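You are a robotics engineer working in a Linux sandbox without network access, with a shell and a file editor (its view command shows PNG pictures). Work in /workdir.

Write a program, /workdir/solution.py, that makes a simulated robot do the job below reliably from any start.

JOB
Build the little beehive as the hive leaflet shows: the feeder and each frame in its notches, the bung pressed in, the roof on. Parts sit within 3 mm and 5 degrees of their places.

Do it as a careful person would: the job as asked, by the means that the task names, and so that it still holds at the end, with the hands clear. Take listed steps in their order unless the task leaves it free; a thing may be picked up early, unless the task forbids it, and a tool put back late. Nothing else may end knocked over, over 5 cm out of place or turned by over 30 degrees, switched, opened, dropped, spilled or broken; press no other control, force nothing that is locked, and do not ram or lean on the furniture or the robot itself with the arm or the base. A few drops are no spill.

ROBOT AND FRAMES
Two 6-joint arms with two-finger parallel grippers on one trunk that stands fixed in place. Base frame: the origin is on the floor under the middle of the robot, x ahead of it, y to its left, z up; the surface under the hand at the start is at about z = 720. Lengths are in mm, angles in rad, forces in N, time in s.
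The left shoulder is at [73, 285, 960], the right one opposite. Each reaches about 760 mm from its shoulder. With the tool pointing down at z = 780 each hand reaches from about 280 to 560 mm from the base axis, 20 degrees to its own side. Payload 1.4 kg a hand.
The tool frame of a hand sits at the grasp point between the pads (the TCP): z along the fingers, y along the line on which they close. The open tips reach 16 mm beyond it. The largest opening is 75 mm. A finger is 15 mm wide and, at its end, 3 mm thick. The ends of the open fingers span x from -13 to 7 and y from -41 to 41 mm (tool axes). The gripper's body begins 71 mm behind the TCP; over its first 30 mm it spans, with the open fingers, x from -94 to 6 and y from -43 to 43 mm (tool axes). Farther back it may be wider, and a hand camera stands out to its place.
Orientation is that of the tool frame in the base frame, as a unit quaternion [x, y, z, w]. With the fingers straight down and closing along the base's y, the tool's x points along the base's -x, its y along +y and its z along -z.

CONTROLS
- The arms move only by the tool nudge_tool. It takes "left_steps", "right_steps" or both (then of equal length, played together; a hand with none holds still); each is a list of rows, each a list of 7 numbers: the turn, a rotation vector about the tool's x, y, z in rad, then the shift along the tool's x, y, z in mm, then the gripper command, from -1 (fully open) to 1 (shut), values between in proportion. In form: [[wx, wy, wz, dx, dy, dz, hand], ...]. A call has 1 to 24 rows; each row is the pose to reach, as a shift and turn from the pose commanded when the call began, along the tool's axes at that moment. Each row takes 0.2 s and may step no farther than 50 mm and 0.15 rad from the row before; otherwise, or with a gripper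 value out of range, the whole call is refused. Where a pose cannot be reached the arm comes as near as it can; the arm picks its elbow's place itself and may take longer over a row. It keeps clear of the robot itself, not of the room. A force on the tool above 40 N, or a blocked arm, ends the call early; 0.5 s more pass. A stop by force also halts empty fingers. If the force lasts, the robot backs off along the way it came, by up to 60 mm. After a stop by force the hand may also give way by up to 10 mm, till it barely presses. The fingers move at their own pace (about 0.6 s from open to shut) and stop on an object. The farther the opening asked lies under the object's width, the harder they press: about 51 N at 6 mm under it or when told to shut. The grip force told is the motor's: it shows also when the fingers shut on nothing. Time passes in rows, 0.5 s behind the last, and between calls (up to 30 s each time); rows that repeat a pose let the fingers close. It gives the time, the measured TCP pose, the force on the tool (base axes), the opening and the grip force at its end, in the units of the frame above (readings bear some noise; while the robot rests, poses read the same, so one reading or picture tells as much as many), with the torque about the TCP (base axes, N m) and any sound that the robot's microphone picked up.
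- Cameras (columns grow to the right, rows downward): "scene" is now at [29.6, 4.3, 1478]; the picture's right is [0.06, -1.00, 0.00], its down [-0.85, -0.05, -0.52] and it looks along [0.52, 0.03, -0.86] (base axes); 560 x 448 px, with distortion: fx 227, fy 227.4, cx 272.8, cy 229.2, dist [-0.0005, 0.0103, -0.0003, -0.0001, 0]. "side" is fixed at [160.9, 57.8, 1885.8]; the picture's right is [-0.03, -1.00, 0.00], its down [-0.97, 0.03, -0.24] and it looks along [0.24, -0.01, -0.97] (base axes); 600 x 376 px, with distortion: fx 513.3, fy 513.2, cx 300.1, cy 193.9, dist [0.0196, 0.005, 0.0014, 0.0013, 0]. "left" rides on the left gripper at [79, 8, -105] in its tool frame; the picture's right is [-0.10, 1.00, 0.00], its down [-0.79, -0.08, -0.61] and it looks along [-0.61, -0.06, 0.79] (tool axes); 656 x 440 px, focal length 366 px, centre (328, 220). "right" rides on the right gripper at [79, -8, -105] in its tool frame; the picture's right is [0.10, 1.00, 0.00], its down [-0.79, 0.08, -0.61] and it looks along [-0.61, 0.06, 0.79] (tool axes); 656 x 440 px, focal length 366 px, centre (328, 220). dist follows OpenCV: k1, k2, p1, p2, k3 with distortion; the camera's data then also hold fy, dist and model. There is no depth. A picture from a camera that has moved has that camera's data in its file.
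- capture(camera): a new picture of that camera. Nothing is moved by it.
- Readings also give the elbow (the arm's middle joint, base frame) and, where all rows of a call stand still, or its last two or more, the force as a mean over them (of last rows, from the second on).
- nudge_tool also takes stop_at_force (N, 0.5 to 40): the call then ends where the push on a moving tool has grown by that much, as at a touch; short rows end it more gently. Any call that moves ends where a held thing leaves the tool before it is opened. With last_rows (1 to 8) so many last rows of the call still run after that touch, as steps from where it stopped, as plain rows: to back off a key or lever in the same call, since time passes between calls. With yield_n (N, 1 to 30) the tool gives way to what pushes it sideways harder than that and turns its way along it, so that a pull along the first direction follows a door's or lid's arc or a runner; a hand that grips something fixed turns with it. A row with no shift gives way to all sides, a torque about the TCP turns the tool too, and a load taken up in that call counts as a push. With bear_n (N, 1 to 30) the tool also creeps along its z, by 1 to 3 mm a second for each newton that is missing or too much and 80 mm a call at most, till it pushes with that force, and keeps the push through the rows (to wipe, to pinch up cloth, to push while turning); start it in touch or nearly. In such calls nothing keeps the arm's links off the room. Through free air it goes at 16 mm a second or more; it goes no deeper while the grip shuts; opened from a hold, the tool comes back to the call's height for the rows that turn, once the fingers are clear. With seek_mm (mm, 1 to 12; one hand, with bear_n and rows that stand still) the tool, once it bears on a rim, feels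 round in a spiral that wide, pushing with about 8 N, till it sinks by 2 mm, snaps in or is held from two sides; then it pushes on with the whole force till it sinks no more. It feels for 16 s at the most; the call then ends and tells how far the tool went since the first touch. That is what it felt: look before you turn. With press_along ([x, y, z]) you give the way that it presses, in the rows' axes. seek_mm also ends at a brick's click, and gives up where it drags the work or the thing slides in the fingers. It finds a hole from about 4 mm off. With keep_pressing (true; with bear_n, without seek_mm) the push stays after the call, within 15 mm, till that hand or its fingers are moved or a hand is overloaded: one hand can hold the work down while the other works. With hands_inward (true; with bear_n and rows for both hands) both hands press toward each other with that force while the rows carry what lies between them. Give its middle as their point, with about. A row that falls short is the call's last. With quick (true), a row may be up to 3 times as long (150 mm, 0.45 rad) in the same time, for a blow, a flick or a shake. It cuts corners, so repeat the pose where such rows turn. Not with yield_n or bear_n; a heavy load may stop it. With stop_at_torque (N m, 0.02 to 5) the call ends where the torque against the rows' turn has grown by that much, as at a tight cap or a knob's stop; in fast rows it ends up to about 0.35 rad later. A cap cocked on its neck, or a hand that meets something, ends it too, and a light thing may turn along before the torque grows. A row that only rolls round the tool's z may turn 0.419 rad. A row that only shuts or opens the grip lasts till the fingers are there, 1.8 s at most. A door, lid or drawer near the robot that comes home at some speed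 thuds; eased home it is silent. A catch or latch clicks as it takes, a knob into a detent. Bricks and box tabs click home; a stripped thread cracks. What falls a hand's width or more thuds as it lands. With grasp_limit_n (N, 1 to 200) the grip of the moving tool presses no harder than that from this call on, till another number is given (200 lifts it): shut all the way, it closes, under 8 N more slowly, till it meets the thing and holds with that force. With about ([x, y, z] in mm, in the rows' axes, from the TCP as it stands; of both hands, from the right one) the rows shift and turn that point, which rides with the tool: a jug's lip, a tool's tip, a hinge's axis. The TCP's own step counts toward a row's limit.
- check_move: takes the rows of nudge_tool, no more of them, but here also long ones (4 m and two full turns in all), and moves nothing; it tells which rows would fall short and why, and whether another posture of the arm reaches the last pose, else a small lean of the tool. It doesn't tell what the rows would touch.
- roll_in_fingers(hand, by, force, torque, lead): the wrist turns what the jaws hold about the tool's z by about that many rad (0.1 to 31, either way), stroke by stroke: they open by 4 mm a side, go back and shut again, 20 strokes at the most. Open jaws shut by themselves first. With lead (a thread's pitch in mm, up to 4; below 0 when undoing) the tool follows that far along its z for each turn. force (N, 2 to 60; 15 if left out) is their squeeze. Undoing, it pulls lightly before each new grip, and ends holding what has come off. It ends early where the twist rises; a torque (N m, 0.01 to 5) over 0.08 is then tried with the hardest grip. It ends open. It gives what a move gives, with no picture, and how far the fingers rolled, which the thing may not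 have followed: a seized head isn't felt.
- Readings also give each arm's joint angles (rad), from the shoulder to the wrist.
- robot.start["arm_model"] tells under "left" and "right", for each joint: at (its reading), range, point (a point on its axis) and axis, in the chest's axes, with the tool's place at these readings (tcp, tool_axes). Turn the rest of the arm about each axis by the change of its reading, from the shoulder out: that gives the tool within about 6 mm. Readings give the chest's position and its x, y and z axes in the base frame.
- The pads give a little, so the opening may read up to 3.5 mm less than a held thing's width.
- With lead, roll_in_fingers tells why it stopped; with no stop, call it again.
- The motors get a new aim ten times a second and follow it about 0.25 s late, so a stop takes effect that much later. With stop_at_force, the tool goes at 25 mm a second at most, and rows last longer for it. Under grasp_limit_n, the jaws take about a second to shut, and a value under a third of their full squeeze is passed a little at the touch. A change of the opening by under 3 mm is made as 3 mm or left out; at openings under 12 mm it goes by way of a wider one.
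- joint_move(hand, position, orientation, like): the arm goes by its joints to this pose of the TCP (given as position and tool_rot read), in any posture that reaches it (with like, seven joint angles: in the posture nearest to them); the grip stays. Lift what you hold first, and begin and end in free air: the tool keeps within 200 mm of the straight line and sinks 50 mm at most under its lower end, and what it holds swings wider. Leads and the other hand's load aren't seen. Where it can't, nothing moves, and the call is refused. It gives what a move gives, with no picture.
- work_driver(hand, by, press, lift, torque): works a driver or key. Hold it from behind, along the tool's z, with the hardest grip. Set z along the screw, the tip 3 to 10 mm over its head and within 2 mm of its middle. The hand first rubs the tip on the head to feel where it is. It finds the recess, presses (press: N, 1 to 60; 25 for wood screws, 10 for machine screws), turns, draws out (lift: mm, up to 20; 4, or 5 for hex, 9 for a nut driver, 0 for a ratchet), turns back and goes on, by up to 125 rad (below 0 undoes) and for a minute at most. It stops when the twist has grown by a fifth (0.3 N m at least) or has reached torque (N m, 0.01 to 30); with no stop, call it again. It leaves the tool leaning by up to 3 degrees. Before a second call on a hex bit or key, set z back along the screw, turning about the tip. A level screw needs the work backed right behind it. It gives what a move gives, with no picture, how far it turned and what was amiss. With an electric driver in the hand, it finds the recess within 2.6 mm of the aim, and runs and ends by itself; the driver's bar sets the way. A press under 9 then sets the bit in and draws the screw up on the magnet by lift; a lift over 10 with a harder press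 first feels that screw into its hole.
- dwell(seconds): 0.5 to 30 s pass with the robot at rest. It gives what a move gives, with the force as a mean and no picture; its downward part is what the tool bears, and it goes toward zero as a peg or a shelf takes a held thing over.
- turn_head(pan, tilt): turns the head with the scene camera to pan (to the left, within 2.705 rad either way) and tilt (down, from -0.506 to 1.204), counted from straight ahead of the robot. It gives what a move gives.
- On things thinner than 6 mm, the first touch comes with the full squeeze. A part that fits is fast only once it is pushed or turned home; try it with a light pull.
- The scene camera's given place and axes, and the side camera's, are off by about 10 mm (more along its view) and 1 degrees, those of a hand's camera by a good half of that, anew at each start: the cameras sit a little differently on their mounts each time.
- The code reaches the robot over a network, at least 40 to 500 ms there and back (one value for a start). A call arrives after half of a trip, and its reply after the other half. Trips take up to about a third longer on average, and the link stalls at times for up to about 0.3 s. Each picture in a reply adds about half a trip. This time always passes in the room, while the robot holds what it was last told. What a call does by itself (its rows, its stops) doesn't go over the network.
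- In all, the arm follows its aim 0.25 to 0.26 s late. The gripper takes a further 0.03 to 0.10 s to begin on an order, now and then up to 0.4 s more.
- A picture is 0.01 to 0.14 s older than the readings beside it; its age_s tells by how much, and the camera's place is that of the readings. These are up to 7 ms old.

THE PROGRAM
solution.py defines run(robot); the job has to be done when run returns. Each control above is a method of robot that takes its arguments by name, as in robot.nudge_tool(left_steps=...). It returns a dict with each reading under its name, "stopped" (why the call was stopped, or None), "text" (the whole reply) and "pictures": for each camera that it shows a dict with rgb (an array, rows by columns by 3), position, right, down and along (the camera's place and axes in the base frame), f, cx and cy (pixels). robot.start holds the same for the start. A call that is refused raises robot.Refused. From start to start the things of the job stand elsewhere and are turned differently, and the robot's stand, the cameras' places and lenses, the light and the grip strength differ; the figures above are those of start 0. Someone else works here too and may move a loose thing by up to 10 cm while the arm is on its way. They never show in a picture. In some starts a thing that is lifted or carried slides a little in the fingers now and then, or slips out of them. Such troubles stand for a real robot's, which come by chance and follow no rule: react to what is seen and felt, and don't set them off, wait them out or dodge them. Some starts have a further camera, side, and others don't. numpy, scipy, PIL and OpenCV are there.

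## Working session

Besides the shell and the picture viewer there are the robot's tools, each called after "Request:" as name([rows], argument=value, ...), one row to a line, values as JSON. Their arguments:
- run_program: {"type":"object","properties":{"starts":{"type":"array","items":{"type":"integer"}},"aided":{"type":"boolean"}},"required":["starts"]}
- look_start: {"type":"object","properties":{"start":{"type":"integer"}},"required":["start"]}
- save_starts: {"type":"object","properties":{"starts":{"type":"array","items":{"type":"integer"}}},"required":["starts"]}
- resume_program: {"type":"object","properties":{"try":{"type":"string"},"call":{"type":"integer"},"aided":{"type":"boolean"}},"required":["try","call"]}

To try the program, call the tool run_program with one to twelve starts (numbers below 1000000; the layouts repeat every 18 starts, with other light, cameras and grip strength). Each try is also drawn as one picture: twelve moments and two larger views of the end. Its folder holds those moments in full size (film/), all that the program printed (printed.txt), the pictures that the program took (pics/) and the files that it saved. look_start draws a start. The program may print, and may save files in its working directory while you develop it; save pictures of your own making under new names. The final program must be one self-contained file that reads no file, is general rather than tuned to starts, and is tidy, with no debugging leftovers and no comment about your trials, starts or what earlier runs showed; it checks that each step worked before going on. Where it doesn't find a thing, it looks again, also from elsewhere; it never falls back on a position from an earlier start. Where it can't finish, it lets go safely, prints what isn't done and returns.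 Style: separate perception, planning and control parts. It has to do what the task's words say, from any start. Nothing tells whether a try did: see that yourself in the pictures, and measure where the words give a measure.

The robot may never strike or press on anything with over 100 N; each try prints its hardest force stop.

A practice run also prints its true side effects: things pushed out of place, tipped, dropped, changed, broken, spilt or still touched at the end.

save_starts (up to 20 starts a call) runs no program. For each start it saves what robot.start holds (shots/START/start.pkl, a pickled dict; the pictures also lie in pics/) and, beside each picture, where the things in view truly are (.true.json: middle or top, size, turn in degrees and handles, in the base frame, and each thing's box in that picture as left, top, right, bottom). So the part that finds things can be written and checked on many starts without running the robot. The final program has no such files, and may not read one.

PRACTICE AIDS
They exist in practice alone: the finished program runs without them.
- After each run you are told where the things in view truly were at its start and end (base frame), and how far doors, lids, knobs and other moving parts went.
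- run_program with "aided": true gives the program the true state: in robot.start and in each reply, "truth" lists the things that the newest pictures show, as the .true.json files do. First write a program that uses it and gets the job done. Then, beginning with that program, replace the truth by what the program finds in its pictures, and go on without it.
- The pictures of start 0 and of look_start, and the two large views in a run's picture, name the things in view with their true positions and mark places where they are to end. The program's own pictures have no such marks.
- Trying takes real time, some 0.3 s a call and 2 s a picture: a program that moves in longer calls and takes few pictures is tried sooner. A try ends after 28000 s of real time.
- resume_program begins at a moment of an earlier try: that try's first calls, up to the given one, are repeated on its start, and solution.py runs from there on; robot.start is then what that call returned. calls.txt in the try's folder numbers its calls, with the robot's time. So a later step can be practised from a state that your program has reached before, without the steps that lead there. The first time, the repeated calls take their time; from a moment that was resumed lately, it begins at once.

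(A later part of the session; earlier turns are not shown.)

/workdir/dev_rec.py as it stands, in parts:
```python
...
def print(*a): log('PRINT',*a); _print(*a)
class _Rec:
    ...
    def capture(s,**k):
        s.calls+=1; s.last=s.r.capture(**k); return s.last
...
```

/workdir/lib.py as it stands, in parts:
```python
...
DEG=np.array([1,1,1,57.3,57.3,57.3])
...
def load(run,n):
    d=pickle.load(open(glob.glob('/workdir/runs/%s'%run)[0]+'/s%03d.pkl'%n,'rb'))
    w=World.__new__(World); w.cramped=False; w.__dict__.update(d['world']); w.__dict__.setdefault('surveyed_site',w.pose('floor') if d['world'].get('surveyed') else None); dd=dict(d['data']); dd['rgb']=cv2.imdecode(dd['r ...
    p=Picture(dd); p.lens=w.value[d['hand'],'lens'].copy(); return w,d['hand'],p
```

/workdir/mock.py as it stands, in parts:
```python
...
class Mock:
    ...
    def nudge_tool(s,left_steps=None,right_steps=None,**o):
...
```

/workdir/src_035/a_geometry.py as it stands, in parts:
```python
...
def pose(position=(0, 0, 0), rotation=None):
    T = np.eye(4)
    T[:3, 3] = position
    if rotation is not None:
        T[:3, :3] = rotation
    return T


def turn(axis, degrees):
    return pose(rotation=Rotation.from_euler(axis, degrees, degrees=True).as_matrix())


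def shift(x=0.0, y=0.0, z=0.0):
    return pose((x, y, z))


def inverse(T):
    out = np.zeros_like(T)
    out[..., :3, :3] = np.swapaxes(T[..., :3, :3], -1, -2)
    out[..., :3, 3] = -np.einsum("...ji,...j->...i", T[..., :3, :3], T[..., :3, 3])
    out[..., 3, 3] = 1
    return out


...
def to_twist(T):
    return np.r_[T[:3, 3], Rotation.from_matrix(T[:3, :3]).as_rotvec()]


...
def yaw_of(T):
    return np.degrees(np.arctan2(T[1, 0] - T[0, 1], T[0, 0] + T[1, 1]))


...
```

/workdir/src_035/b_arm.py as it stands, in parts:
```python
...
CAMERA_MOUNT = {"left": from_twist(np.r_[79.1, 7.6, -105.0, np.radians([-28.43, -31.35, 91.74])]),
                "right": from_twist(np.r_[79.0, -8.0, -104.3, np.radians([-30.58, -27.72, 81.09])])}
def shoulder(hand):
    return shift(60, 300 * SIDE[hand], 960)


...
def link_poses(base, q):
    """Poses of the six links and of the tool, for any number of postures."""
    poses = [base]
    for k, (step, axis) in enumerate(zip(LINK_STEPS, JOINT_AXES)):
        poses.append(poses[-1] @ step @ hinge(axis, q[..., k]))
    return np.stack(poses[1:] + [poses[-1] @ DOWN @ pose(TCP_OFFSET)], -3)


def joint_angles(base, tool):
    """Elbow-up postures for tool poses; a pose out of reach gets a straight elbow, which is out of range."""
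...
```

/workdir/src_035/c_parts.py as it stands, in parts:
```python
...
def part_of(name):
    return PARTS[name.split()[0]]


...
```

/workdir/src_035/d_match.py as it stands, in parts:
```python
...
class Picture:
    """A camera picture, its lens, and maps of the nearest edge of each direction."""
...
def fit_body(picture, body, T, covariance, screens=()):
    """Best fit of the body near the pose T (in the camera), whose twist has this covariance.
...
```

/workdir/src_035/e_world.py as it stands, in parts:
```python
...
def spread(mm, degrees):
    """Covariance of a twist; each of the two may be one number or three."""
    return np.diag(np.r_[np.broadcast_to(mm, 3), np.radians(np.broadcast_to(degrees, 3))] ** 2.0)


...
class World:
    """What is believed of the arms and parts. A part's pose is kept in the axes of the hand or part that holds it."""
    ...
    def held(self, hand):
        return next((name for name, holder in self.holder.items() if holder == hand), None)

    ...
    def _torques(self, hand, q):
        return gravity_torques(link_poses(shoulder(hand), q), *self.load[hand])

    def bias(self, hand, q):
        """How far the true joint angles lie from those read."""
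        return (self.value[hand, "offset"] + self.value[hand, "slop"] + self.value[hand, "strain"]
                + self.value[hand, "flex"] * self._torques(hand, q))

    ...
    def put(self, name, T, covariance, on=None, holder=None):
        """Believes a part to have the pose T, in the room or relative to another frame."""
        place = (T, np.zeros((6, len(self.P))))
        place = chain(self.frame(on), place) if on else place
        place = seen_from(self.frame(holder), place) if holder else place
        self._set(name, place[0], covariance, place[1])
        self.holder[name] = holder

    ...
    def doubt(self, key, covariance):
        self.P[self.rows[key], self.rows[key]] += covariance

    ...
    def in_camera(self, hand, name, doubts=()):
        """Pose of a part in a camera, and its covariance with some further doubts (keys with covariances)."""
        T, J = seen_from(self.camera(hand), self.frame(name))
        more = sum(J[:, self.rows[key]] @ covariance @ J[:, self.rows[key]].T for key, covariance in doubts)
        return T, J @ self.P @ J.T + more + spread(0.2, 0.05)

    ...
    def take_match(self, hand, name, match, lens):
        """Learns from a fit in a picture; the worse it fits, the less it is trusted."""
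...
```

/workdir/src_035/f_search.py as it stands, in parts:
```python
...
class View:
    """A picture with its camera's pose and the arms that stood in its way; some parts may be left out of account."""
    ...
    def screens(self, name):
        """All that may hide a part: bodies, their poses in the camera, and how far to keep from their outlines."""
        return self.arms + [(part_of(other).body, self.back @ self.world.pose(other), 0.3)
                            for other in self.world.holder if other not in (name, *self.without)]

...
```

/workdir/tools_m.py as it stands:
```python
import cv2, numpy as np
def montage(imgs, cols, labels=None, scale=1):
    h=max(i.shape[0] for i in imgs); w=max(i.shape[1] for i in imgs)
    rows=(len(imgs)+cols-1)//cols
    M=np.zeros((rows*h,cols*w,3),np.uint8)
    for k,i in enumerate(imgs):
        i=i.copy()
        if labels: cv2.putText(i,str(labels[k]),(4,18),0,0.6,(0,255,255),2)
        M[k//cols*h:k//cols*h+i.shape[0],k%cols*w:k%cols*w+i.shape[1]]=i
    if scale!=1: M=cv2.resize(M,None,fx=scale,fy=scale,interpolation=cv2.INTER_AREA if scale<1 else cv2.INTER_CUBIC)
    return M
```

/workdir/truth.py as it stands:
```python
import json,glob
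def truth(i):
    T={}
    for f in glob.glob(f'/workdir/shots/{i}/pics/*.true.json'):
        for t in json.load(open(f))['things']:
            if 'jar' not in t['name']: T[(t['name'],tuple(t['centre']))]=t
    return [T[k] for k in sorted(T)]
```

```bash
cd /workdir && export OMP_NUM_THREADS=1 OPENBLAS_NUM_THREADS=1; cat > q5.py <<'E'
from lib import *
for n in range(137,146):
    w,h,p=load('035_start130',n); D=pickle.load(open('runs/035_start130/s%03d.pkl'%n,'rb'))
    tool=p.told_pose@inverse(CAMERA_MOUNT[h])
    print(n,(to_twist(inverse(tool)@w.told[h])*DEG).round(2),{k:v for k,v in D['data'].items() if k in('age_s',)},list(D['data']) if n==137 else '')
E
python q5.py; cat src/j_arms.py; sed -n 486,497p runs/035_start130/calls.txt | cut -c1-250
```

```text
137 [-0.24  0.34  0.11 -0.   -0.03  0.02] {'age_s': 0.036} ['position', 'right', 'down', 'along', 'f', 'cx', 'cy', 'age_s', 'rgb']
138 [0.65 0.26 0.28 0.03 0.07 0.04] {'age_s': 0.019} 
139 [ 0.56 -0.83  1.03  0.09 -0.08  0.08] {'age_s': 0.036} 
140 [ 0.84 -2.4  -0.35  0.49  0.13  0.18] {'age_s': 0.033} 
141 [0.09 0.63 0.24 0.   0.05 0.09] {'age_s': 0.038} 
142 [ 0.24  3.97  2.72 -0.97  0.11  0.32] {'age_s': 0.04} 
143 [-2.75 -5.32 -5.28  1.34 -0.18 -0.35] {'age_s': 0.023} 
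144 [ 1.18  0.06 -0.2  -0.18 -0.01 -0.08] {'age_s': 0.02} 
145 [-0.3  -0.27  0.59 -0.   -0.04  0.07] {'age_s': 0.045} 
# ======================================================================================
# Control I: moving the arms and the fingers
# ======================================================================================

MOST_ROWS = 24
MOST_LEAD = 0.07  # rad by which a joint is urged on against a drag
EMPTY = 4.0  # fingers that shut to less than this hold nothing


class Mishap(Exception):
    """Something did not go as planned; the step is taken up anew from what is then seen."""


class Astray(Mishap):
    """The hive is not where it was believed to be."""


class Adrift(Mishap):
    """It is not known how a held part lies in the fingers."""


def grip_command(width):
    return float(np.clip(1 - 2 * width / OPEN_WIDTH, -1, 1))


class Arms:
    """Sends the arms to true poses. The commands lead the soft joints by what load and friction take away."""

    def __init__(self, robot, world):
        self.robot, self.world = robot, world
        self.grip, self.drag, self.snapped = {hand: -1.0 for hand in SIDE}, {}, False
        self._take(robot.start)
        self.aim = {hand: self._aim_at(hand, world.reading[hand]) for hand in SIDE}

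    def _take(self, reply):
        self.reply = reply
        self.snapped |= any(sound in reply["text"].partition("heard:")[2] for sound in ("snap", "click"))
        for hand in SIDE:
            told = pose(reply[f"{hand}_position"], Rotation.from_quat(reply[f"{hand}_tool_rot"]).as_matrix())
            self.world.told[hand] = told
            self.world.read(hand, told)
            self.world.width[hand] = float(reply[f"{hand}_width"])

    def _aim_at(self, hand, reading):
        """The pose to command so that the joints come to read so."""
        return link_poses(shoulder(hand), within_limits(reading - sag(reading, *self.world.load[hand])))[-1]

    def _nudge(self, hand, aims):
        """One call through these aims; gives why it stopped early, or None."""
        twists = [to_twist(inverse(self.aim[hand]) @ aim) for aim in aims]
        rows = [[*map(float, v[3:]), *map(float, v[:3]), self.grip[hand]] for v in twists]
        try:
            self._take(self.robot.nudge_tool(**{f"{hand}_steps": rows}))
        except self.robot.Refused as refusal:
            raise Mishap(f"a move of the {hand} arm was refused: {refusal}")
        self.aim[hand] = aims[-1]
        return self.reply["stopped"]

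    def _play(self, hand, aims, step):
        """Passes through finely spaced aims, `step` mm a row."""
        while len(aims):
            rows, last, k = [], self.aim[hand], 0
            while k < len(aims) and len(rows) < MOST_ROWS:
                ahead = [max(mm / step, degrees / min(7.5, 0.22 * step)) for mm, degrees in
                         (gap(last, aim) for aim in aims[k:k + 40])]
                if ahead[0] > 1:
                    last = blend(last, aims[k], 0.95 / ahead[0])
                else:
                    k += next((n for n, size in enumerate(ahead) if size > 1), len(ahead))
                    last = aims[k - 1]
                rows.append(last)
            aims = aims[k:]
            stopped = self._nudge(hand, rows)
            if stopped:
                return stopped
        return None

    def _follow(self, hand, postures, step, touching=False):
        """Passes through true postures. In free air, where the arm comes to rest also corrects its next commands."""
        readings = [self.world.reading[hand]] + [self.world.reading_for(hand, q) for q in postures]
        self.drag[hand] = np.clip(readings[-1] - readings[-3:][0], -FRICTION, FRICTION)
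        stopped = self._play(hand, [self._aim_at(hand, reading + self.drag[hand]) for reading in readings[1:]], step)
        if stopped:
            self.world.bear(hand, max(self.world.load[hand][0], 0.0))
        if stopped or not touching:
            self._correct_aim(hand)
        if stopped:
            raise Mishap(f"the {hand} arm was {stopped}")

    def _correct_aim(self, hand):
        """Takes the last command for one that brings the arm to where it has come to rest."""
        felt = self._aim_at(hand, self.world.reading[hand] + self.drag[hand])
        self.aim[hand] = blend(self.aim[hand], felt, 0.5 if gap(self.aim[hand], felt)[0] < 5 else 1.0)

    def go(self, hand, posture, opening=None):
        """Goes to a posture by a free route; the fingers may change their opening on the way."""
        space = Space.now(self.world, hand)
        route = space.route(self.world.posture(hand), posture, max(self.world.width[hand], opening or 0))
        if route is None or space.clearance(posture[None], opening or self.world.width[hand])[0] < -3:
            raise Mishap(f"no free route for the {hand} arm")
        for number, (a, b) in enumerate(zip(route, route[1:]), 2):
            if opening and number == len(route):
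                self.grip[hand] = grip_command(opening)
            self._follow(hand, space.sweep(a, b, 8.0)[1:], 30.0 if space.load else 42.0)
            if gap(self.world.pose(hand), space.tool(b))[0] > 25:
                raise Mishap(f"the {hand} arm fell short on its route")

    def line(self, hand, tool, step=20.0, touching=False, weight=None):
        """Goes straight to a tool pose. With a weight (kg), the hand first takes so much of its part's weight;
        less than none presses the part down."""
        start = self.world.pose(hand)
        if weight is not None:
            self.world.bear(hand, weight)
        shares = np.linspace(0, 1, 2 + int(max(gap(start, tool)) / 5))[weight is None:]
        tools = np.array([blend(start, tool, share) for share in shares])
        self._follow(hand, joint_angles(self.world.value[hand, "base"], tools), step, touching)

    def glide(self, hand, shifts):
        """Draws the fingertips slowly through these shifts, and lets them sink with what they stand on.
        Each command leads by as much as the drag has kept the joints behind so far."""
        world, lead = self.world, 0.0
        base, start = world.value[hand, "base"], world.pose(hand)
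        for offset in (*shifts[1:], shifts[-1], shifts[-1]):
            tool = pose(offset) @ start
            self._follow(hand, joint_angles(base, tool)[None] + lead, 8.0, touching=True)
            sunk = min(apply(world.pose(hand), FINGERTIP)[2] - apply(tool, FINGERTIP)[2], 0)
            lead = np.clip(lead + joint_angles(base, shift(z=sunk) @ tool) - world.posture(hand), -MOST_LEAD, MOST_LEAD)

    def bear(self, hand, weight):
        self.line(hand, self.world.pose(hand), step=12.0, touching=True, weight=weight)

    def push(self, hand, weight):
        """Presses down with so much weight (kg) for a moment, unless the robot ends the push before."""
        world, posture, load = self.world, self.world.posture(hand), self.world.load[hand]

        def aim(share):
            world.bear(hand, -share * weight)
            return self._aim_at(hand, world.reading_for(hand, posture))

        mm, degrees = gap(self.aim[hand], aim(1.0))
        rising = [aim(share) for share in np.linspace(0, 1, 2 + int(max(mm / 40, degrees / 7)))[1:]]
        world.load[hand] = load
        if self._nudge(hand, [*rising, rising[-1], *rising[::-1], self.aim[hand]]):
            self.aim[hand] = world.told[hand]

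    def stray(self, hand, tool, back, points):
        """How far points that ride with the tool lie from their places at a tool pose: across `back`, and along it."""
        error = apply(self.world.pose(hand), points) - apply(tool, points)
        along = error @ back
        return np.linalg.norm(error - np.outer(along, back), axis=1).max(), along.mean()

    def line_up(self, hand, tool, back, points, tolerance, tries=4):
        """Goes to a tool pose in free air, over and over till the points lie in line with their places."""
        for _ in range(tries):
            across, along = self.stray(hand, tool, back, points)
            if across < tolerance and abs(along) < 2.5:
                break
            self.line(hand, tool, step=12.0)
            if gap(self.world.pose(hand), tool)[0] > 12:
                raise Mishap(f"something holds the {hand} hand back")

    def feel(self, hand, tool, back, points, shortfall):
        """Goes slowly to a tool pose that may bring a touch; tells if the points got there but for the shortfall.
        A hand that stays behind is urged on once, since the joints' friction can hold it back too."""
        self.line(hand, tool, step=6.5, touching=True)
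        if shortfall < self.stray(hand, tool, back, points)[1] < shortfall + 4:
            self._correct_aim(hand)
            self.line(hand, tool, step=6.5, touching=True)
        return self.stray(hand, tool, back, points)[1] < shortfall

    def is_close(self, hand):
        """Whether an arm is so close to something that it may touch it."""
        return Space.now(self.world, hand).clearance(self.world.posture(hand)[None], self.world.width[hand])[0] < 8

    def park(self, hand, others=()):
        posture = parking(self.world, hand, others)
        if travel(self.world.posture(hand), posture) > 40:
            self.go(hand, posture)

    def make_way(self, hand, tools):
        """Parks an arm if it is in the way of these poses of the other hand."""
        space = Space(self.world, OTHER[hand], arm_bodies(self.world, hand))
        others = space.solve(tools)[0]
        if space.clearance(others, OPEN_WIDTH, 60.0).min() < 55:
            self.park(hand, others)

    def fingers(self, hand, width):
        """Sets the opening; 0 shuts the fingers on what lies between them."""
        self.grip[hand] = grip_command(width)
        self._nudge(hand, [self.aim[hand]] * 3)
        for _ in range(3):
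            before = self.world.width[hand]
            if abs(before - width) < 2.0 or width == 0 and self.reply[f"{hand}_grasp_force"] > 25:
                break
            self._nudge(hand, [self.aim[hand]])
            if abs(self.world.width[hand] - before) < 0.4:
                break
486 941.7 s nudge_tool
487 945.7 s nudge_tool
488 951.1 s nudge_tool
489 951.3 s capture
490 959.2 s nudge_tool
491 959.4 s capture
492 979.2 s nudge_tool
493 979.4 s capture
494 1010.3 s nudge_tool
495 1010.5 s capture
496 1023.4 s nudge_tool
497 1028.5 s nudge_tool
```

```bash
cd /workdir && export OMP_NUM_THREADS=1 OPENBLAS_NUM_THREADS=1; cat > q6.py <<'E'
from lib import *
import pickle
rows=[]
for d in sorted(glob.glob('runs/03[1-5]_start*')):
    run=d.split('/')[1]; S={'left':[],'right':[]}
    for f in sorted(glob.glob(d+'/s[0-9][0-9][0-9].pkl')):
        n=int(f[-7:-4]); D=pickle.load(open(f,'rb')); W=D['world']; h=D['hand']; dd=D['data']
        w=World.__new__(World); w.__dict__.update(W)
        told=pose(dd['position'],Rotation.from_matrix(np.array([dd['right'],dd['down'],dd['along']]).T).as_matrix())
        s=to_twist(inverse(told@inverse(CAMERA_MOUNT[h]))@w.told[h]); S[h].append(s); e=(s-np.median(S[h],0))*DEG
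        rows.append((run,n,h,np.linalg.norm(e[:3]),np.linalg.norm(e[3:]),np.degrees(w.reading[h]).round(),w._torques(h,w.reading[h])[3:].round(2),w.held(h)))
print(np.percentile([r[3] for r in rows],[50,90,99,99.7,100]),np.percentile([r[4] for r in rows],[50,90,99,99.7,100]))
for r in rows:
    if r[3]>2.2 or r[4]>0.33: print(r[0],r[1],r[2],'%.1f %.2f'%r[3:5],*r[5:])
E
python q6.py
```

```text
[0.51 1.2  2.27 3.43 8.32] [0.09 0.18 0.34 0.56 1.41]
031_start105 26 right 0.8 0.44 [-46.  17. 130.  36.   6. -60.] [-0.1  -0.08  0.  ] None
031_start105 56 left 1.4 0.33 [-60.  46.  76.  50.  -5. -29.] [ 0.15  0.01 -0.  ] frame 1
031_start94 15 left 2.8 0.35 [ 24.  35.  99.  59. -11.  59.] [-0.42  0.45  0.07] box
031_start94 26 right 1.9 0.36 [ 30.  -3. 138. -37.  47.  65.] [ 1.3  -0.05 -0.07] slide
031_start94 60 left 2.3 0.62 [-37.  25. 113.  11. -16. -20.] [ 0.62  0.08 -0.  ] None
031_start94 82 right 2.4 0.16 [ 43.  59.  52.  28. -32. -36.] [0.84 0.15 0.01] frame 3
031_start96 97 right 2.9 0.35 [ 36.  48.  71.  21. -20. -33.] [ 0.59  0.04 -0.  ] frame 5
031_start96 113 right 2.3 0.17 [ 39.  30. 128. -19.   5.   1.] [ 0.82 -0.03  0.  ] bung
033_start13 5 left 1.6 0.42 [  18.   10.  121.   54.  -11. -113.] [-0.1   0.03 -0.  ] None
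033_start13 21 left 2.2 0.21 [-30.  -6. 114.  46. -20.  16.] [ 0.49  0.13 -0.02] None
033_start31 15 right 1.5 0.35 [ 14.   4. 134.  59.   9.  95.] [-0.38 -0.01  0.01] None
033_start6 13 left 3.2 0.41 [-25.  54.  48.  77.   0. 113.] [ 0.04  0.05 -0.  ] None
034_start112 10 right 2.5 0.18 [-25.  37.  69.  65.   3.  24.] [ 0.17 -0.   -0.  ] None
034_start112 121 right 2.4 0.21 [ 35.  53.  58.  35. -22. -33.] [0.72 0.11 0.  ] frame 5
034_start112 171 right 2.7 0.31 [24. 49. 58. 41. 19. 27.] [ 0.64 -0.09  0.  ] bung
034_start112 219 left 5.9 0.43 [10. 76. 34. 27.  4.  3.] [ 0.82 -0.02  0.  ] None
034_start112 220 left 6.1 0.66 [10. 34. 88. 21. -6. -7.] [0.73 0.03 0.  ] None
034_start112 222 left 8.3 1.05 [ 9. 69. 45. 22.  5.  3.] [ 0.84 -0.02  0.  ] None
034_start112 224 left 7.6 1.00 [ 18.  31.  87.  42.  -8. -15.] [ 0.41  0.04 -0.  ] None
034_start112 225 left 7.6 0.97 [ 16.  64.  51.  24. -22. -22.] [ 0.79  0.1  -0.  ] None
034_start115 50 right 1.4 0.36 [ 29.   7. 124.  -2.  26.   2.] [ 0.92 -0.11  0.01] None
034_start115 129 left 2.6 0.38 [ 25.  64.  50.  63. -46. -77.] [ 0.04  0.53 -0.03] roof
034_start120 83 right 0.5 0.33 [ 17.  14. 115.  52.   1. -17.] [-0.09 -0.02  0.  ] None
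034_start120 109 left 1.4 0.34 [-19. -10. 142.  -1. -34. -10.] [ 0.88  0.14 -0.01] None
034_start120 131 right 3.1 0.28 [ 48.  41.  75.  64. -13.  88.] [0.   0.02 0.  ] bung
034_start121 110 right 2.3 0.21 [ 48.  44.  64.  53. -14. -41.] [ 0.32  0.04 -0.  ] crown
034_start121 134 left 2.4 0.30 [-26. -23. 125.  41. -11.  23.] [ 0.72  0.08 -0.02] None
035_start126 18 left 2.8 0.24 [-38.  53.  59.  64.   0. -52.] [ 0.2  -0.28  0.02] box
035_start126 69 left 1.6 0.33 [  7.  14. 112.  41. -52. -14.] [ 0.21  0.29 -0.04] None
035_start126 99 left 1.8 0.39 [ -1. -26. 156.  -9. -38. -10.] [ 1.01  0.12 -0.01] None
035_start126 136 right 2.9 0.16 [ 42.   4. 101.  49.  -8. -12.] [ 0.51  0.04 -0.  ] None
035_start128 24 right 1.5 0.34 [ 21.  14. 138. -63.  40. -93.] [1.26 0.   0.09] slide
035_start128 38 left 2.1 0.44 [ -8.  20.  98.  29. -43.  30.] [ 0.59  0.24 -0.04] None
035_start128 147 left 2.2 0.37 [-15.  13.  95.  37. -19.  12.] [ 0.69  0.11 -0.02] None
035_start128 184 left 2.6 0.27 [ -7.  58.  44.  65. -65. -77.] [0.24 0.32 0.  ] None
035_start130 100 right 1.2 0.34 [  9.  45.  99.  -5.  -6. -10.] [1.03 0.04 0.  ] crown
035_start130 132 left 4.1 0.40 [11. 64. 51. 32.  3.  2.] [ 0.68 -0.02  0.  ] None
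035_start130 136 left 8.3 1.00 [13. 64. 54. 18. -9. -9.] [0.85 0.04 0.  ] None
035_start130 140 left 2.8 0.54 [  5.  67.  36.  86.  15. -87.] [-0.18 -0.15 -0.01] None
035_start130 142 left 4.7 1.01 [13. 63. 39. 85. 15. 85.] [-0.15 -0.05  0.01] None
035_start130 143 left 8.1 1.41 [12. 59. 52. 78. 15. 85.] [-0.19 -0.05  0.01] None
035_start132 3 left 2.3 0.29 [  1.  20.  94.  53.  25. -53.] [ 0.25 -0.2   0.02] None
035_start132 101 right 2.3 0.57 [ 38.  39.  76.  26. -22. -35.] [0.75 0.09 0.01] None
035_start132 111 right 2.8 0.56 [ 45.  39.  76.  21. -31. -37.] [0.84 0.12 0.01] None
035_start132 124 right 2.5 0.22 [28. 49. 47. 51.  3. -1.] [ 0.66 -0.02  0.  ] None
035_start136 87 left 1.2 0.34 [-13.   6. 113.  24. -38.  37.] [ 0.68  0.21 -0.04] None
035_start136 130 left 1.3 0.34 [-25.  49.  58.  50. -39. -56.] [ 0.36  0.09 -0.  ] roof
035_start143 20 right 1.9 0.47 [ 20.  12. 124.  -1.  12. -16.] [ 0.85 -0.07  0.02] None
035_start143 105 right 2.9 0.28 [28. 50. 62. 17.  3.  1.] [ 1.19 -0.02  0.  ] crown
035_start143 129 right 1.5 0.39 [ 35.  44.  69.  23. -25. -24.] [0.84 0.11 0.  ] None
```

```bash
cd /workdir && grep -E "^(42[5-9]|4[3-7][0-9]) " runs/035_start130/trace.txt | cut -c1-200; grep -E "^shot (13[0-9])" runs/035_start130/log.txt; cat dev_rec.py
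```

```text
426 r 15 t820.5 [ 283.2 -412.5 1242.9] lead [-3.2 -1.4  0.5] [-0.1 -0.1 -0.3] F [-1.3 -0.2 -6.2] w 74.6 0.0 
427 l 13 t824.0 [546.1 409.3 889. ] lead [ 2.7  2.5 -2.6] [-0.2  0.3 -0.3] F [-3.7 -1.  -0.3] w 75.0 0.1 
429 l 3 t826.6 [545.9 410.3 886.6] lead [ 2.9  1.5 -0.2] [-0.1  0.1 -0. ] F [-0.7  0.6  0.2] w 0.0 41.6 
430 l 4 t828.1 [651.3 426.  813. ] lead [-1.9 -2.7 -7.2] [-0.3  0.8  0.2] F [9.8 2.9 0.4] w 0.0 41.1 
432 l 4 t831.0 [644.7 422.6 778. ] lead [-1.9 -3.7 -4.1] [-0.3  0.4  0.2] F [ 6.6  1.3 -0.6] w 0.0 41.7 
433 l 1 t831.9 [644.1 421.4 776.7] lead [ 2.5 -2.2  8.1] [ 0.3 -1.1  0.3] F [-8.1 -1.4  0.5] w 0.0 41.0 
434 l 1 t832.8 [646.8 422.7 783.9] lead [ 2.1 -1.7  7. ] [ 0.2 -0.5  0.1] F [-3.8 -0.6  0.1] w 0.0 41.6 
435 l 4 t834.3 [649.1 422.5 777.5] lead [-0.4 -2.4 -2.4] [ 0.   0.1 -0.1] F [-7.3 -0.7 -0.2] w 0.0 41.9 
436 l 2 t835.3 [646.6 421.6 775. ] lead [-11.3  -4.4 -12.8] [-0.5  2.6 -0.3] F [-3.4  0.2  1.4] w 0.0 41.5 
437 l 6 t837.2 [644.2 421.7 774.4] lead [-48.4 -13.7 -56.1] [-2.7 11.2 -0.2] F [ 0.6  0.2 10. ] w 0.0 41.7 
438 l 2 t838.3 [641.4 421.9 773.7] lead [-58.1 -12.6 -50.3] [-3.1 13.4 -0.2] F [8.  1.2 4.7] w 0.0 41.5 
439 l 3 t839.6 [621.2 416.5 775.2] lead [-57.8  -8.5 -46.1] [-2.3 13.   0. ] F [8.9 0.5 4.6] w 0.0 41.5 
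440 l 2 t840.7 [609.1 416.9 774.4] lead [-57.9  -4.7 -44.3] [-1.6 12.9  0.5] F [ 2.3 -1.5  6.6] w 0.0 41.9 
441 l 2 t841.7 [596.2 419.2 774.7] lead [-59.   -4.9 -42.9] [-1.3 12.9  0.5] F [ 4.6 -0.7  6.5] w 0.0 41.4 
442 l 2 t842.8 [583.2 420.1 775. ] lead [-57.2  -5.6 -41.9] [-1.4 12.7  0.7] F [6.9 0.1 5. ] w 0.0 41.4 
443 l 1 t843.7 [581.9 420.  774.5] lead [-55.1  -5.9 -42. ] [-1.4 12.4  0.5] F [0.2 0.  6.4] w 0.0 41.4 
444 l 1 t844.6 [582.3 420.  774.8] lead [-55.6  -6.6 -44.1] [-1.4 12.3  0.4] F [2.5 0.2 7.8] w 0.0 41.9 
445 l 7 t846.7 [584.2 420.3 777.3] lead [ 0.6 -1.5  3.6] [ 0.1 -0.6  0.1] F [-6.  -2.3 -0.4] w 0.0 42.5 
446 l 3 t847.9 [585.6 420.5 814.2] lead [ 0.7 -2.1  5.8] [ 0.3 -0.7  0.1] F [-0.6  0.2 -1.3] w 0.0 41.3 
447 l 8 t850.3 [485.9 392.3 923.8] lead [-1.1  1.2  4.4] [-0.3 -0.1  0.4] F [3.1 1.3 0.1] w 75.0 0.0 
449 l 11 t853.8 [441.4 482.2 909.8] lead [-1.3  0.3  2. ] [ 0.3 -0.3 -0.1] F [4.  2.3 1.7] w 75.0 0.0 
451 l 3 t864.7 [491.9 413.1 863.9] lead [-0.7 -1.7  3.8] [ 0.2 -0.3  0.2] F [1.8 1.3 2.9] w 75.0 0.0 
453 l 3 t867.4 [491.4 413.8 864.9] lead [-0.2 -2.4  2.8] [ 0.  -0.2 -0.1] F [-0.3  0.4 -0.3] w 0.0 44.8 
454 l 5 t869.1 [680.6 426.8 803.9] lead [-0.7 -2.7 -0.7] [-0.2 -0.4  0.1] F [-6.5 -1.5  0.9] w 0.0 45.1 
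456 l 4 t871.5 [676.5 425.9 775.8] lead [-3.1 -2.5 -6.6] [-0.4  0.7  0.2] F [0.9 0.3 0.9] w 0.0 45.4 
457 l 1 t872.4 [676.  424.7 771. ] lead [-3.7 -2.7 -5.7] [-0.2  1.  -0. ] F [-2.9 -0.5  2.7] w 0.0 45.7 
458 l 3 t873.7 [681.  426.  770.2] lead [ -9.6  -3.1 -16.8] [-0.3  2.5 -0.1] F [-2.6 -0.8  2.7] w 0.0 45.2 
459 l 2 t874.8 [680.6 426.2 770.1] lead [-20.2  -5.4 -27.7] [-1.   5.3  0.3] F [ 1.2 -0.1  3.6] w 0.0 44.9 
460 l 2 t875.9 [681.4 425.  769.8] lead [-11.9  -2.6 -15. ] [-0.6  3.1  0.1] F [-3.3 -1.2  2. ] w 0.0 45.6 
461 l 4 t877.5 [657.8 422.6 771.9] lead [-14.3  -2.5 -13.8] [-0.7  3.1 -0.2] F [10.6  1.9 -0.7] w 0.0 45.0 
462 l 2 t878.6 [644.5 421.4 771.9] lead [-16.3  -1.8 -14.2] [-0.8  3.7 -0.3] F [5.1 0.3 0.5] w 0.0 45.2 
463 l 2 t879.7 [632.3 421.7 772.6] lead [-18.2  -1.9 -15.4] [-0.6  4.1  0.1] F [ 0.3 -1.   1.3] w 0.0 45.4 
464 l 2 t880.8 [619.2 422.3 773.1] lead [-19.3  -2.  -17.2] [-0.4  4.2  0.5] F [4.2 0.2 1.1] w 0.0 45.2 
465 l 2 t881.9 [608.5 421.8 773.5] lead [-21.5  -3.1 -19.2] [-0.6  4.8  0.5] F [ 5.3 -0.1  1.7] w 0.0 45.2 
466 l 2 t882.9 [597.  421.5 773.5] lead [-24.1  -5.  -20.8] [-0.9  5.3  0.3] F [3.7 0.1 1.8] w 0.0 46.2 
467 l 3 t884.2 [583.7 420.2 773.5] lead [-26.9  -5.3 -23. ] [-1.2  6.3  0. ] F [ 3.3 -0.5  2. ] w 0.0 45.1 
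468 l 2 t885.3 [572.7 419.  774. ] lead [-29.   -6.  -24.7] [-1.5  6.6 -0.1] F [1.8 0.2 2. ] w 0.0 45.8 
469 l 2 t886.3 [561.6 419.2 774.9] lead [-32.2  -6.5 -27.2] [-1.7  7.3  0.2] F [6.9 1.2 0.2] w 0.0 45.1 
470 l 2 t887.5 [549.2 419.7 774.4] lead [-35.1  -7.6 -29. ] [-1.8  8.1  0.3] F [-0.8 -1.6  4.3] w 0.0 45.0 
471 l 2 t888.6 [549.  419.5 774.6] lead [-39.9  -9.1 -36. ] [-2.   9.5  0.5] F [ 5.9 -0.1  3.6] w 0.0 45.6 
472 l 1 t889.5 [549.  419.4 774.5] lead [-40.2  -9.6 -37.2] [-2.   9.7  0.5] F [ 3.7 -0.1  4.2] w 0.0 45.0 
473 l 5 t891.2 [551.2 417.3 775.5] lead [-4.5 -0.2 -2.5] [-0.3  1.   0.1] F [ 3.4  2.  -3.6] w 0.0 45.5 
474 l 3 t892.5 [548.4 416.7 808.7] lead [ 2.  -1.1  2.9] [ 0.1 -0.5  0. ] F [-1.4 -0.5 -1.2] w 0.0 45.6 
475 l 11 t895.5 [374.7 386.2 921. ] lead [1.1 0.4 3.8] [-0.1 -0.3  0.1] F [-0.5 -0.1 -1.2] w 74.6 0.0 
477 l 10 t899.2 [368.8 367.2 930.7] lead [ 0.4 -0.2  1.2] [ 0.2  0.2 -0.5] F [ 2.  -0.2 -0.3] w 74.6 0.1 
479 l 12 t932.5 [532.7 405.1 847.8] lead [-3.6 -1.2 -5.3] [-0.   0.9 -0.3] F [4.7 0.5 1. ] w 39.7 0.1 
shot 130 right call 425 t 810 real 3385 cpu 349 mem 451
shot 131 left call 428 t 824 real 3435 cpu 356 mem 627
shot 132 left call 431 t 828 real 3449 cpu 357 mem 627
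shot 133 left call 448 t 850 real 3534 cpu 358 mem 627
shot 134 left call 450 t 854 real 3543 cpu 358 mem 627
shot 135 left call 452 t 865 real 3584 cpu 368 mem 627
shot 136 left call 455 t 869 real 3597 cpu 369 mem 627
shot 137 left call 476 t 896 real 3709 cpu 370 mem 627
shot 138 left call 478 t 899 real 3723 cpu 371 mem 627
shot 139 left call 480 t 932 real 3851 cpu 412 mem 627
# ---- development only: records every picture with the belief before it, and logs the steps
import pickle, time as _time, resource, traceback
_LOG=open('log.txt','w'); _TR=open('trace.txt','w'); _N=[0]; _T0=_time.time(); _R=[None]; _CALLS=[]; _CAP=[1900]
np.set_printoptions(precision=1,suppress=True,linewidth=200)
DEG=np.array([1,1,1,57.3,57.3,57.3])
def tilt_of(T): return np.degrees(np.arccos(np.clip(T[2, 2], -1, 1)))
_print=print
def log(*a): _print(*a,file=_LOG,flush=True)
def print(*a): log('PRINT',*a); _print(*a)
class _Rec:
    def __init__(s,r): s.r=r; s.start=r.start; s.calls=0; s.t=0; s.Refused=r.Refused; _R[0]=s; s.cmd={h:pose(r.start[h+'_position'],Rotation.from_quat(r.start[h+'_tool_rot']).as_matrix()) for h in SIDE}
    def capture(s,**k):
        s.calls+=1; s.last=s.r.capture(**k); return s.last
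    def __getattr__(s,n):
        def f(**k):
            s.calls+=1; r=getattr(s.r,n)(**k); s.t=r.get('t',s.t)
            if s.t>_CAP[0]: raise KeyboardInterrupt('time cap')
            extra=[l for l in r['text'].split('\n') if not l.startswith(('t:','left','right','chest','head')) and l.strip()]
            extra=[l[:130] for l in extra if not l.startswith(('stopped','stops so far'))]
            if r.get('stopped') or extra: log('  NOTE',s.calls,(r['stopped'] or '')[:130],extra,r['left_force'],r['right_force'])
            for h in SIDE:
                if h+'_steps' in k:
                    M=pose(r[h+'_position'],Rotation.from_quat(r[h+'_tool_rot']).as_matrix()); v=k[h+'_steps'][-1]
                    s.cmd[h]=s.cmd[h]@from_twist(np.r_[v[3:6],v[:3]]) if not r.get('stopped') else M
                    C=s.cmd[h]; w=s.world; _CALLS.append((s.calls,h,C,M,w.held(h),w.load[h],np.array(r[h+'_force']),np.array(r[h+'_wrist_torque'])))
                    _print(s.calls,h[0],len(k[h+'_steps']),'t%.1f'%s.t,M[:3,3],'lead',C[:3,3]-M[:3,3],np.degrees(Rotation.from_matrix(C[:3,:3]@M[:3,:3].T).as_rotvec()),'F',np.array(r[h+'_force']),'w',r[h+'_width'],r[h+'_grasp_force'],'STOP'*bool(r.get('stopped')),file=_TR,flush=True)
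            return r
        return f
def _wrap(c,n,post):
    f=getattr(c,n)
    def g(self,*a,**k):
        r=f(self,*a,**k); post(self,r,*a,**k); return r
    setattr(c,n,g)
def _shot(self,p,hand):
    _N[0]+=1; r=self.robot.last; d=dict(r['pictures'][hand]); d['rgb']=cv2.imencode('.png',d['rgb'])[1]
    pickle.dump(dict(hand=hand,world=self.world.__dict__,data=d,truth=r.get('truth')),open('s%03d.pkl'%_N[0],'wb'))
    log('shot',_N[0],hand,'call',self.robot.calls,'t %.0f real %.0f cpu %.0f mem %d'%(self.robot.t,_time.time()-_T0,_time.process_time(),resource.getrusage(0).ru_maxrss/1000))
_wrap(Eyes,'shoot',_shot)
_wrap(Builder,'__init__',lambda s,r,robot: setattr(robot,'world',s.world))
_fit=fit_body; _M=[]
def fit_body(p,b,T,*a,**k): m=_fit(p,b,T,*a,**k); _M.append((m,T)); del _M[:-4]; return m
_see=Eyes.see
def _see2(s,h,p,n,*a,**k):
    _M.clear(); r=_see(s,h,p,n,*a,**k); m,T=max(_M,key=lambda x:x[0].score-.04*(x is not _M[0]))
    log('   see',n,r,'/'.join('%.2f'%x[0].score for x in _M),'n%d'%m.count,to_twist(inverse(T)@m.T)*DEG); return r
Eyes.see=_see2
_wrap(Eyes,'spot',lambda s,r,h,p,n,*a: log('   spot',n,r))
_search=search
def search(views,n,*a,**k):
    R=_search(views,n,*a,**k); log('  search',n,*['%.2f:%.0f(%d,%d,%d|%d/%d)'%(x.rating,x.weight,*apply(x.T,part_of(n).body.middle),yaw_of(x.T),tilt_of(x.T)) for x in R[:1]+[x for x in R if x.differs(R[0])][:2]]); return R
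_pl=plan_legs
def plan_legs(w,n,*a,**k):
    L=_pl(w,n,*a,**k); log('PLAN',n,L and ['%s%s w%d t%d a%d @%s'%(l.hand[0],'~'*l.end.in_air,l.grasp.width,tilt_of(l.end.T@l.grasp.T@DOWN),l.grasp.askew,(l.grasp.T@shift(z=8))[:3,3].round()) for l in L]); return L
_wrap(Arms,'fingers',lambda s,r,h,w,**k: log('  fingers',h,'%.0f'%w,s.world.width[h],s.reply[h+'_grasp_force'],s.reply[h+'_force']))
_wrap(Arms,'line_up',lambda s,r,h,T,b,P,*a,**k: log('  line_up',np.array(s.stray(h,T,b,P)),'call',s.robot.calls))
_wrap(Arms,'go',lambda s,r,h,q,*a: log('  go',h,s.world.pose(h)[:3,3],'call',s.robot.calls))
_wrap(Arms,'bear',lambda s,r,h,kg: log('  bear',kg,s.world.pose(h)[:3,3],s.reply[h+'_force'],'call',s.robot.calls))
_wrap(Handler,'feel_way_in',lambda s,r,h,T,P: len(T) and log('  lead' if len(T)==1 and s.world.held(h)[0]=='f' else '  feel',r,np.array(s.arms.stray(h,T[-1],UP,P)),s.arms.reply[h+'_force'],'call',s.arms.robot.calls))
_wrap(Arms,'push',lambda s,r,h,kg: log('  push',h,kg,s.snapped,s.world.pose(h)[:3,3],'call',s.robot.calls))
_wrap(Arms,'glide',lambda s,r,h,T: log('  glide',h,T[-1],s.world.pose(h)[:3,3],'tilt %d'%tilt_of(s.world.pose(h)@DOWN),'call',s.robot.calls))
_wrap(Eyes,'is_turned_round',lambda s,r,h,p,n: r and log('  TURNED',n))
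_mis=misfit
def misfit(w,n):
    r=_mis(w,n); T,C=w.relative(SEATS[n].base,n); log('  misfit',n,np.array(r),'sd',np.sqrt(np.diag(C))*DEG,T[:3,3]); return r
_run=run
def run(robot):
    try: _run(_Rec(robot))
    except (Exception,KeyboardInterrupt): log(traceback.format_exc()); _print('CRASH')
    pickle.dump(_CALLS,open('calls.pkl','wb'))
```

```bash
cd /workdir && cp solution.py sol_035_dev.py && cat > solution.py <<'E'
import numpy as np, pickle
from scipy.spatial.transform import Rotation
np.set_printoptions(precision=2,suppress=True,linewidth=200)
P=[]
def run(robot):
    def cap(tag):
        r=robot.capture(camera='left'); p=r['pictures']['left']; P.append((tag,p))
        R=np.array([p['right'],p['down'],p['along']]).T
        print(tag,r.get('t'),np.array(p['position']),np.degrees(Rotation.from_matrix(R@np.array([P[0][1][k] for k in('right','down','along')])).as_rotvec()),p['age_s'])
    def show(tag,r): print(tag,r['t'],r['left_position'],r['left_joint angles'],r['left_force'])
    show('start',robot.start)
    for k in range(7): cap('a%d'%k)
    g=1-2*40/75
    for k in range(2): show('dwell',robot.dwell(seconds=0.5))
    cap('b')
    show('step',robot.nudge_tool(left_steps=[[0.04,0,0,0,9,0,g]]))
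    for k in range(5): cap('c%d'%k)
    show('step',robot.nudge_tool(left_steps=[[-0.04,0,0,0,-9,0,g]]))
    for k in range(4): show('hold',robot.nudge_tool(left_steps=[[0,0,0,0,0,0,g]]))
    cap('d')
    pickle.dump(P,open('osc.pkl','wb'))
E
```

```text
(no output)
```

Request:
resume_program(try="035_start130", call=492)

```text
start 130: the program ran to its end; ended at 991 s after 22 calls; force stops 0; side effects: none; picture: runs/036_start130/film.png
truly, at the start (base frame, mm): hive box middle [431.0, 377.0, 782.0], turned -94.0 degrees; entrance slide middle [344.0, -69.0, 725.0], turned -132.0 degrees; comb frame middle [440.0, -131.0, 776.0], turned -89.0 degrees; comb frame middle [441.0, -165.0, 776.0], turned -89.0 degrees; comb frame middle [441.0, -199.0, 776.0], turned -89.0 degrees; comb frame middle [442.0, -233.0, 776.0], turned -89.0 degrees; comb frame middle [442.0, -267.0, 776.0], turned -89.0 degrees; syrup feeder middle [442.0, -301.0, 776.0], turned -89.0 degrees; crown board middle [604.0, -230.0, 743.0], turned -89.0 degrees; hive roof middle [673.0, 427.0, 761.0], turned 90.0 degrees; cork bung middle [597.0, -409.0, 741.0], turned 64.0 degrees; frame board middle [524.0, -260.0, 767.0], turned -89.0 degrees; hive floor middle [545.0, 50.0, 739.0], turned -90.0 degrees
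truly, at the end (base frame, mm): hive box middle [561.0, 50.0, 802.0], turned -90.0 degrees; entrance slide middle [485.0, 50.0, 788.0], turned -90.0 degrees; comb frame middle [565.0, 134.0, 812.0], turned -89.0 degrees; comb frame middle [566.0, 101.0, 812.0], turned 90.0 degrees; comb frame middle [565.0, 66.0, 812.0], turned -90.0 degrees; comb frame middle [566.0, 33.0, 812.0], turned -90.0 degrees; comb frame middle [566.0, -1.0, 812.0], turned -90.0 degrees; syrup feeder middle [566.0, -35.0, 812.0], turned -90.0 degrees; crown board middle [565.0, 50.0, 868.0], turned -89.0 degrees; hive roof middle [522.0, 422.0, 763.0], turned 99.0 degrees; cork bung middle [566.0, -32.0, 868.0], turned 132.0 degrees; hive box board middle [527.0, 370.0, 725.0], turned -94.0 degrees; bottled plums jar middle [363.0, -670.0, 1003.0], turned -176.0 degrees; hive floor middle [546.0, 50.0, 739.0], turned -90.0 degrees; bottled plums jar middle [486.0, -670.0, 1003.0], turned 168.0 degrees
start 979.2 [521.1, 403.8, 841.5] [-0.22, 1.103, 0.0, 0.682, 1.484, 1.829, 1.489] [-1.2, -0.6, 0.4]
a0 None [543.5 302.7 926.5] [ 0. -0.  0.] 0.03
a1 None [543.4 302.7 926.1] [-0.01  0.02 -0.01] 0.019
a2 None [543.3 302.7 926.1] [-0.01  0.04 -0.01] 0.046
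a3 None [542.2 302.5 924.5] [-0.11  0.46 -0.  ] 0.039
a4 None [542.2 302.5 924.4] [-0.11  0.47 -0.  ] 0.045
a5 None [542.2 302.5 924.4] [-0.11  0.47 -0.01] 0.018
a6 None [542.2 302.5 924.4] [-0.11  0.47 -0.01] 0.031
dwell 982.3 [523.5, 404.3, 841.6] [-0.222, 1.103, 0.0, 0.682, 1.475, 1.829, 1.489] [5.0, 0.6, 1.6]
dwell 983.5 [523.5, 404.2, 841.5] [-0.22, 1.103, 0.0, 0.682, 1.475, 1.829, 1.489] [4.6, 0.8, 1.0]
b None [542.1 302.4 924.2] [-0.12  0.51 -0.01] 0.042
step 984.6 [517.8, 403.5, 839.8] [-0.222, 0.962, 0.0, 0.951, 1.286, 1.831, 1.484] [2.2, 1.3, -0.9]
c0 None [529.1 299.9 921.5] [ 0.65 -2.53 -0.34] 0.041
c1 None [527.2 299.4 921.3] [ 0.49 -1.91 -0.33] 0.034
c2 None [527.3 299.5 921.3] [ 0.5  -1.94 -0.33] 0.03
c3 None [528.8 299.8 922.7] [ 0.61 -2.41 -0.35] 0.023
c4 None [528.8 299.8 922.8] [ 0.61 -2.42 -0.35] 0.026
step 986.7 [520.5, 403.5, 833.2] [-0.22, 1.105, 0.0, 0.712, 1.457, 1.831, 1.492] [-6.3, -1.6, -0.2]
hold 987.6 [522.7, 404.1, 833.5] [-0.22, 1.11, 0.0, 0.702, 1.456, 1.831, 1.492] [7.4, 0.7, 0.2]
hold 988.5 [522.7, 404.1, 833.5] [-0.22, 1.11, 0.0, 0.702, 1.456, 1.831, 1.492] [7.7, 2.1, 1.1]
hold 989.3 [522.6, 404.1, 833.5] [-0.22, 1.11, 0.0, 0.702, 1.456, 1.831, 1.492] [7.6, 2.0, 1.1]
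hold 990.2 [522.6, 404.1, 833.4] [-0.22, 1.11, 0.0, 0.702, 1.456, 1.831, 1.492] [6.9, 1.2, 0.5]
d None [541.8 302.5 915.9] [-0.09  0.92  0.1 ] 0.018
```

```bash
cd /workdir && export OMP_NUM_THREADS=1 OPENBLAS_NUM_THREADS=1; cp sol_035_dev.py solution.py; cat > q7.py <<'E'
from lib import *
P=pickle.load(open('runs/036_start130/osc.pkl','rb'))
w0,h,p=load('035_start130',139); R=w0.pose('roof'); R=shift(544,408,726)@turn('z',yaw_of(R))
w,h,p0=load('035_start130',142); tool0=p0.told_pose; read0=link_poses(shoulder(h),w.reading[h])[-1]
for tag,d in P:
    w,h,_=load('035_start130',142); p=Picture(d); p.lens=w.value[h,'lens'].copy()
    w.reading[h]=joint_angles(shoulder(h),p.told_pose@inverse(tool0)@read0)
    w.put('roof',R,spread(.5,0.2)); v=View(w,h,p)
    doubts=[((h,'slop'),np.diag(np.radians([0.3,0.3,0.3,4,1,1])**2))]
    T,C=w.in_camera(h,'roof',doubts)
    m=fit_body(p,part_of('roof').body,T,C,v.screens('roof'))
    w.doubt(*doubts[0]); b=w.bias(h,w.reading[h]); w.take_match(h,'roof',m,p.lens)
    e=np.degrees(w.bias(h,w.reading[h])-b)
    print(tag,'%.2f'%m.score,m.count,np.degrees(w.reading[h]).round(1),e.round(1),'sum %.1f'%e[1:4].sum(),w._torques(h,w.reading[h]).round(2)[3:])
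E
python q7.py
```

```text
a0 0.86 151 [12.5 63.3 38.3 84.8 14.8 85.5] [-0.1 -1.  -0.5 -1.9  0.7 -0.2] sum -3.4 [-0.15 -0.05  0.01]
a1 0.85 179 [12.5 63.2 38.5 84.7 14.8 85.5] [-0.1 -0.8 -0.4 -0.9  0.1 -0.2] sum -2.1 [-0.15 -0.05  0.01]
a2 0.86 179 [12.5 63.2 38.5 84.7 14.8 85.4] [-0.  -0.3 -0.1 -0.4  0.  -0.3] sum -0.8 [-0.15 -0.05  0.01]
a3 0.83 176 [12.5 63.2 38.9 84.7 14.8 85.4] [-0.   0.1  0.1  0.2 -0.  -0.3] sum 0.3 [-0.16 -0.05  0.01]
a4 0.82 177 [12.5 63.2 38.9 84.7 14.8 85.4] [ 0.   0.1  0.1  0.2 -0.1 -0.3] sum 0.4 [-0.16 -0.05  0.01]
a5 0.81 177 [12.5 63.2 38.9 84.7 14.8 85.4] [ 0.   0.1  0.1  0.2 -0.  -0.2] sum 0.4 [-0.16 -0.05  0.01]
a6 0.83 177 [12.5 63.3 38.9 84.7 14.8 85.4] [ 0.   0.1  0.1  0.2 -0.1 -0.2] sum 0.4 [-0.16 -0.05  0.01]
b 0.82 177 [12.5 63.2 39.  84.7 14.8 85.4] [ 0.   0.1  0.1  0.3 -0.1 -0.2] sum 0.5 [-0.16 -0.05  0.01]
c0 0.59 162 [12.5 54.7 55.3 73.7 14.9 85.1] [-0.4  0.3  0.1  5.3 -1.1 -0.8] sum 5.7 [-0.09 -0.05  0.  ]
c1 0.83 164 [12.5 54.7 55.5 74.2 14.9 85.1] [ 0.1  0.7  0.4  0.5 -0.  -0.5] sum 1.6 [-0.1  -0.05  0.01]
c2 0.86 176 [12.5 54.7 55.5 74.1 14.9 85.1] [ 0.   0.2  0.2 -0.4 -0.1 -0.6] sum -0.0 [-0.1  -0.05  0.01]
c3 0.86 179 [12.5 54.7 55.1 74.  14.9 85.1] [-0.   0.   0.  -0.5 -0.  -0.4] sum -0.5 [-0.09 -0.05  0.  ]
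c4 0.86 179 [12.5 54.7 55.1 74.  14.9 85.1] [-0.   0.   0.  -0.4 -0.  -0.3] sum -0.3 [-0.09 -0.05  0.  ]
d 0.82 176 [12.5 63.5 40.3 83.5 14.9 85.6] [ 0.   0.1  0.1  0.2 -0.1 -0.2] sum 0.3 [-0.17 -0.05  0.01]
```

```bash
cd /workdir && cat ed.py build.sh && grep -n "def gap" -A8 src/a_geometry.py && grep -n "shoot" src/*.py | cut -c1-140
```

```text
def edit(p,*pairs):
    p='/workdir/src/'+p if '/' not in p else p
    s=open(p).read()
    for a,b in pairs:
        assert s.count(a)==1,(p,a,s.count(a)); s=s.replace(a,b)
    open(p,'w').write(s)
def between(p,start,end,new):
    p='/workdir/src/'+p if '/' not in p else p
    s=open(p).read(); a=s.index(start); b=s.index(end,a) if end else len(s); open(p,'w').write(s[:a]+new+s[b:])
#!/bin/bash
# build.sh [dev files...] : solution.py from src/ plus development tails
cd /workdir; { first=1; for f in src/*.py "$@"; do [ $first = 1 ] || printf '\n\n'; first=0; cat $f; done; } > solution.py; python -m py_compile solution.py && wc -l solution.py
80:def gap(A, B):
81-    """Distance (mm) and angle (degrees) between two poses."""
82-    v = to_twist(inverse(A) @ B)
83-    return np.linalg.norm(v[:3]), np.degrees(np.linalg.norm(v[3:]))
84-
85-
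86-def blend(A, B, share):
87-    return A @ from_twist(to_twist(inverse(A) @ B) * share)
88-
src/f_seen_eyes.py:19:    def shoot(self, hand):
src/l_scout.py:56:        picture = self.eyes.shoot(hand)
src/l_scout.py:70:            picture = self.eyes.shoot(hand)
src/l_scout.py:84:            picture = self.eyes.shoot(hand)
src/m_hands.py:35:        picture = self.eyes.shoot(hand)
src/m_hands.py:97:        picture = self.eyes.shoot(hand)
src/m_hands.py:193:            picture = self.eyes.shoot(poke.hand)
src/m_hands.py:226:            picture = self.eyes.shoot(watcher)
src/n_job.py:72:            picture = self.eyes.shoot(hand)
```

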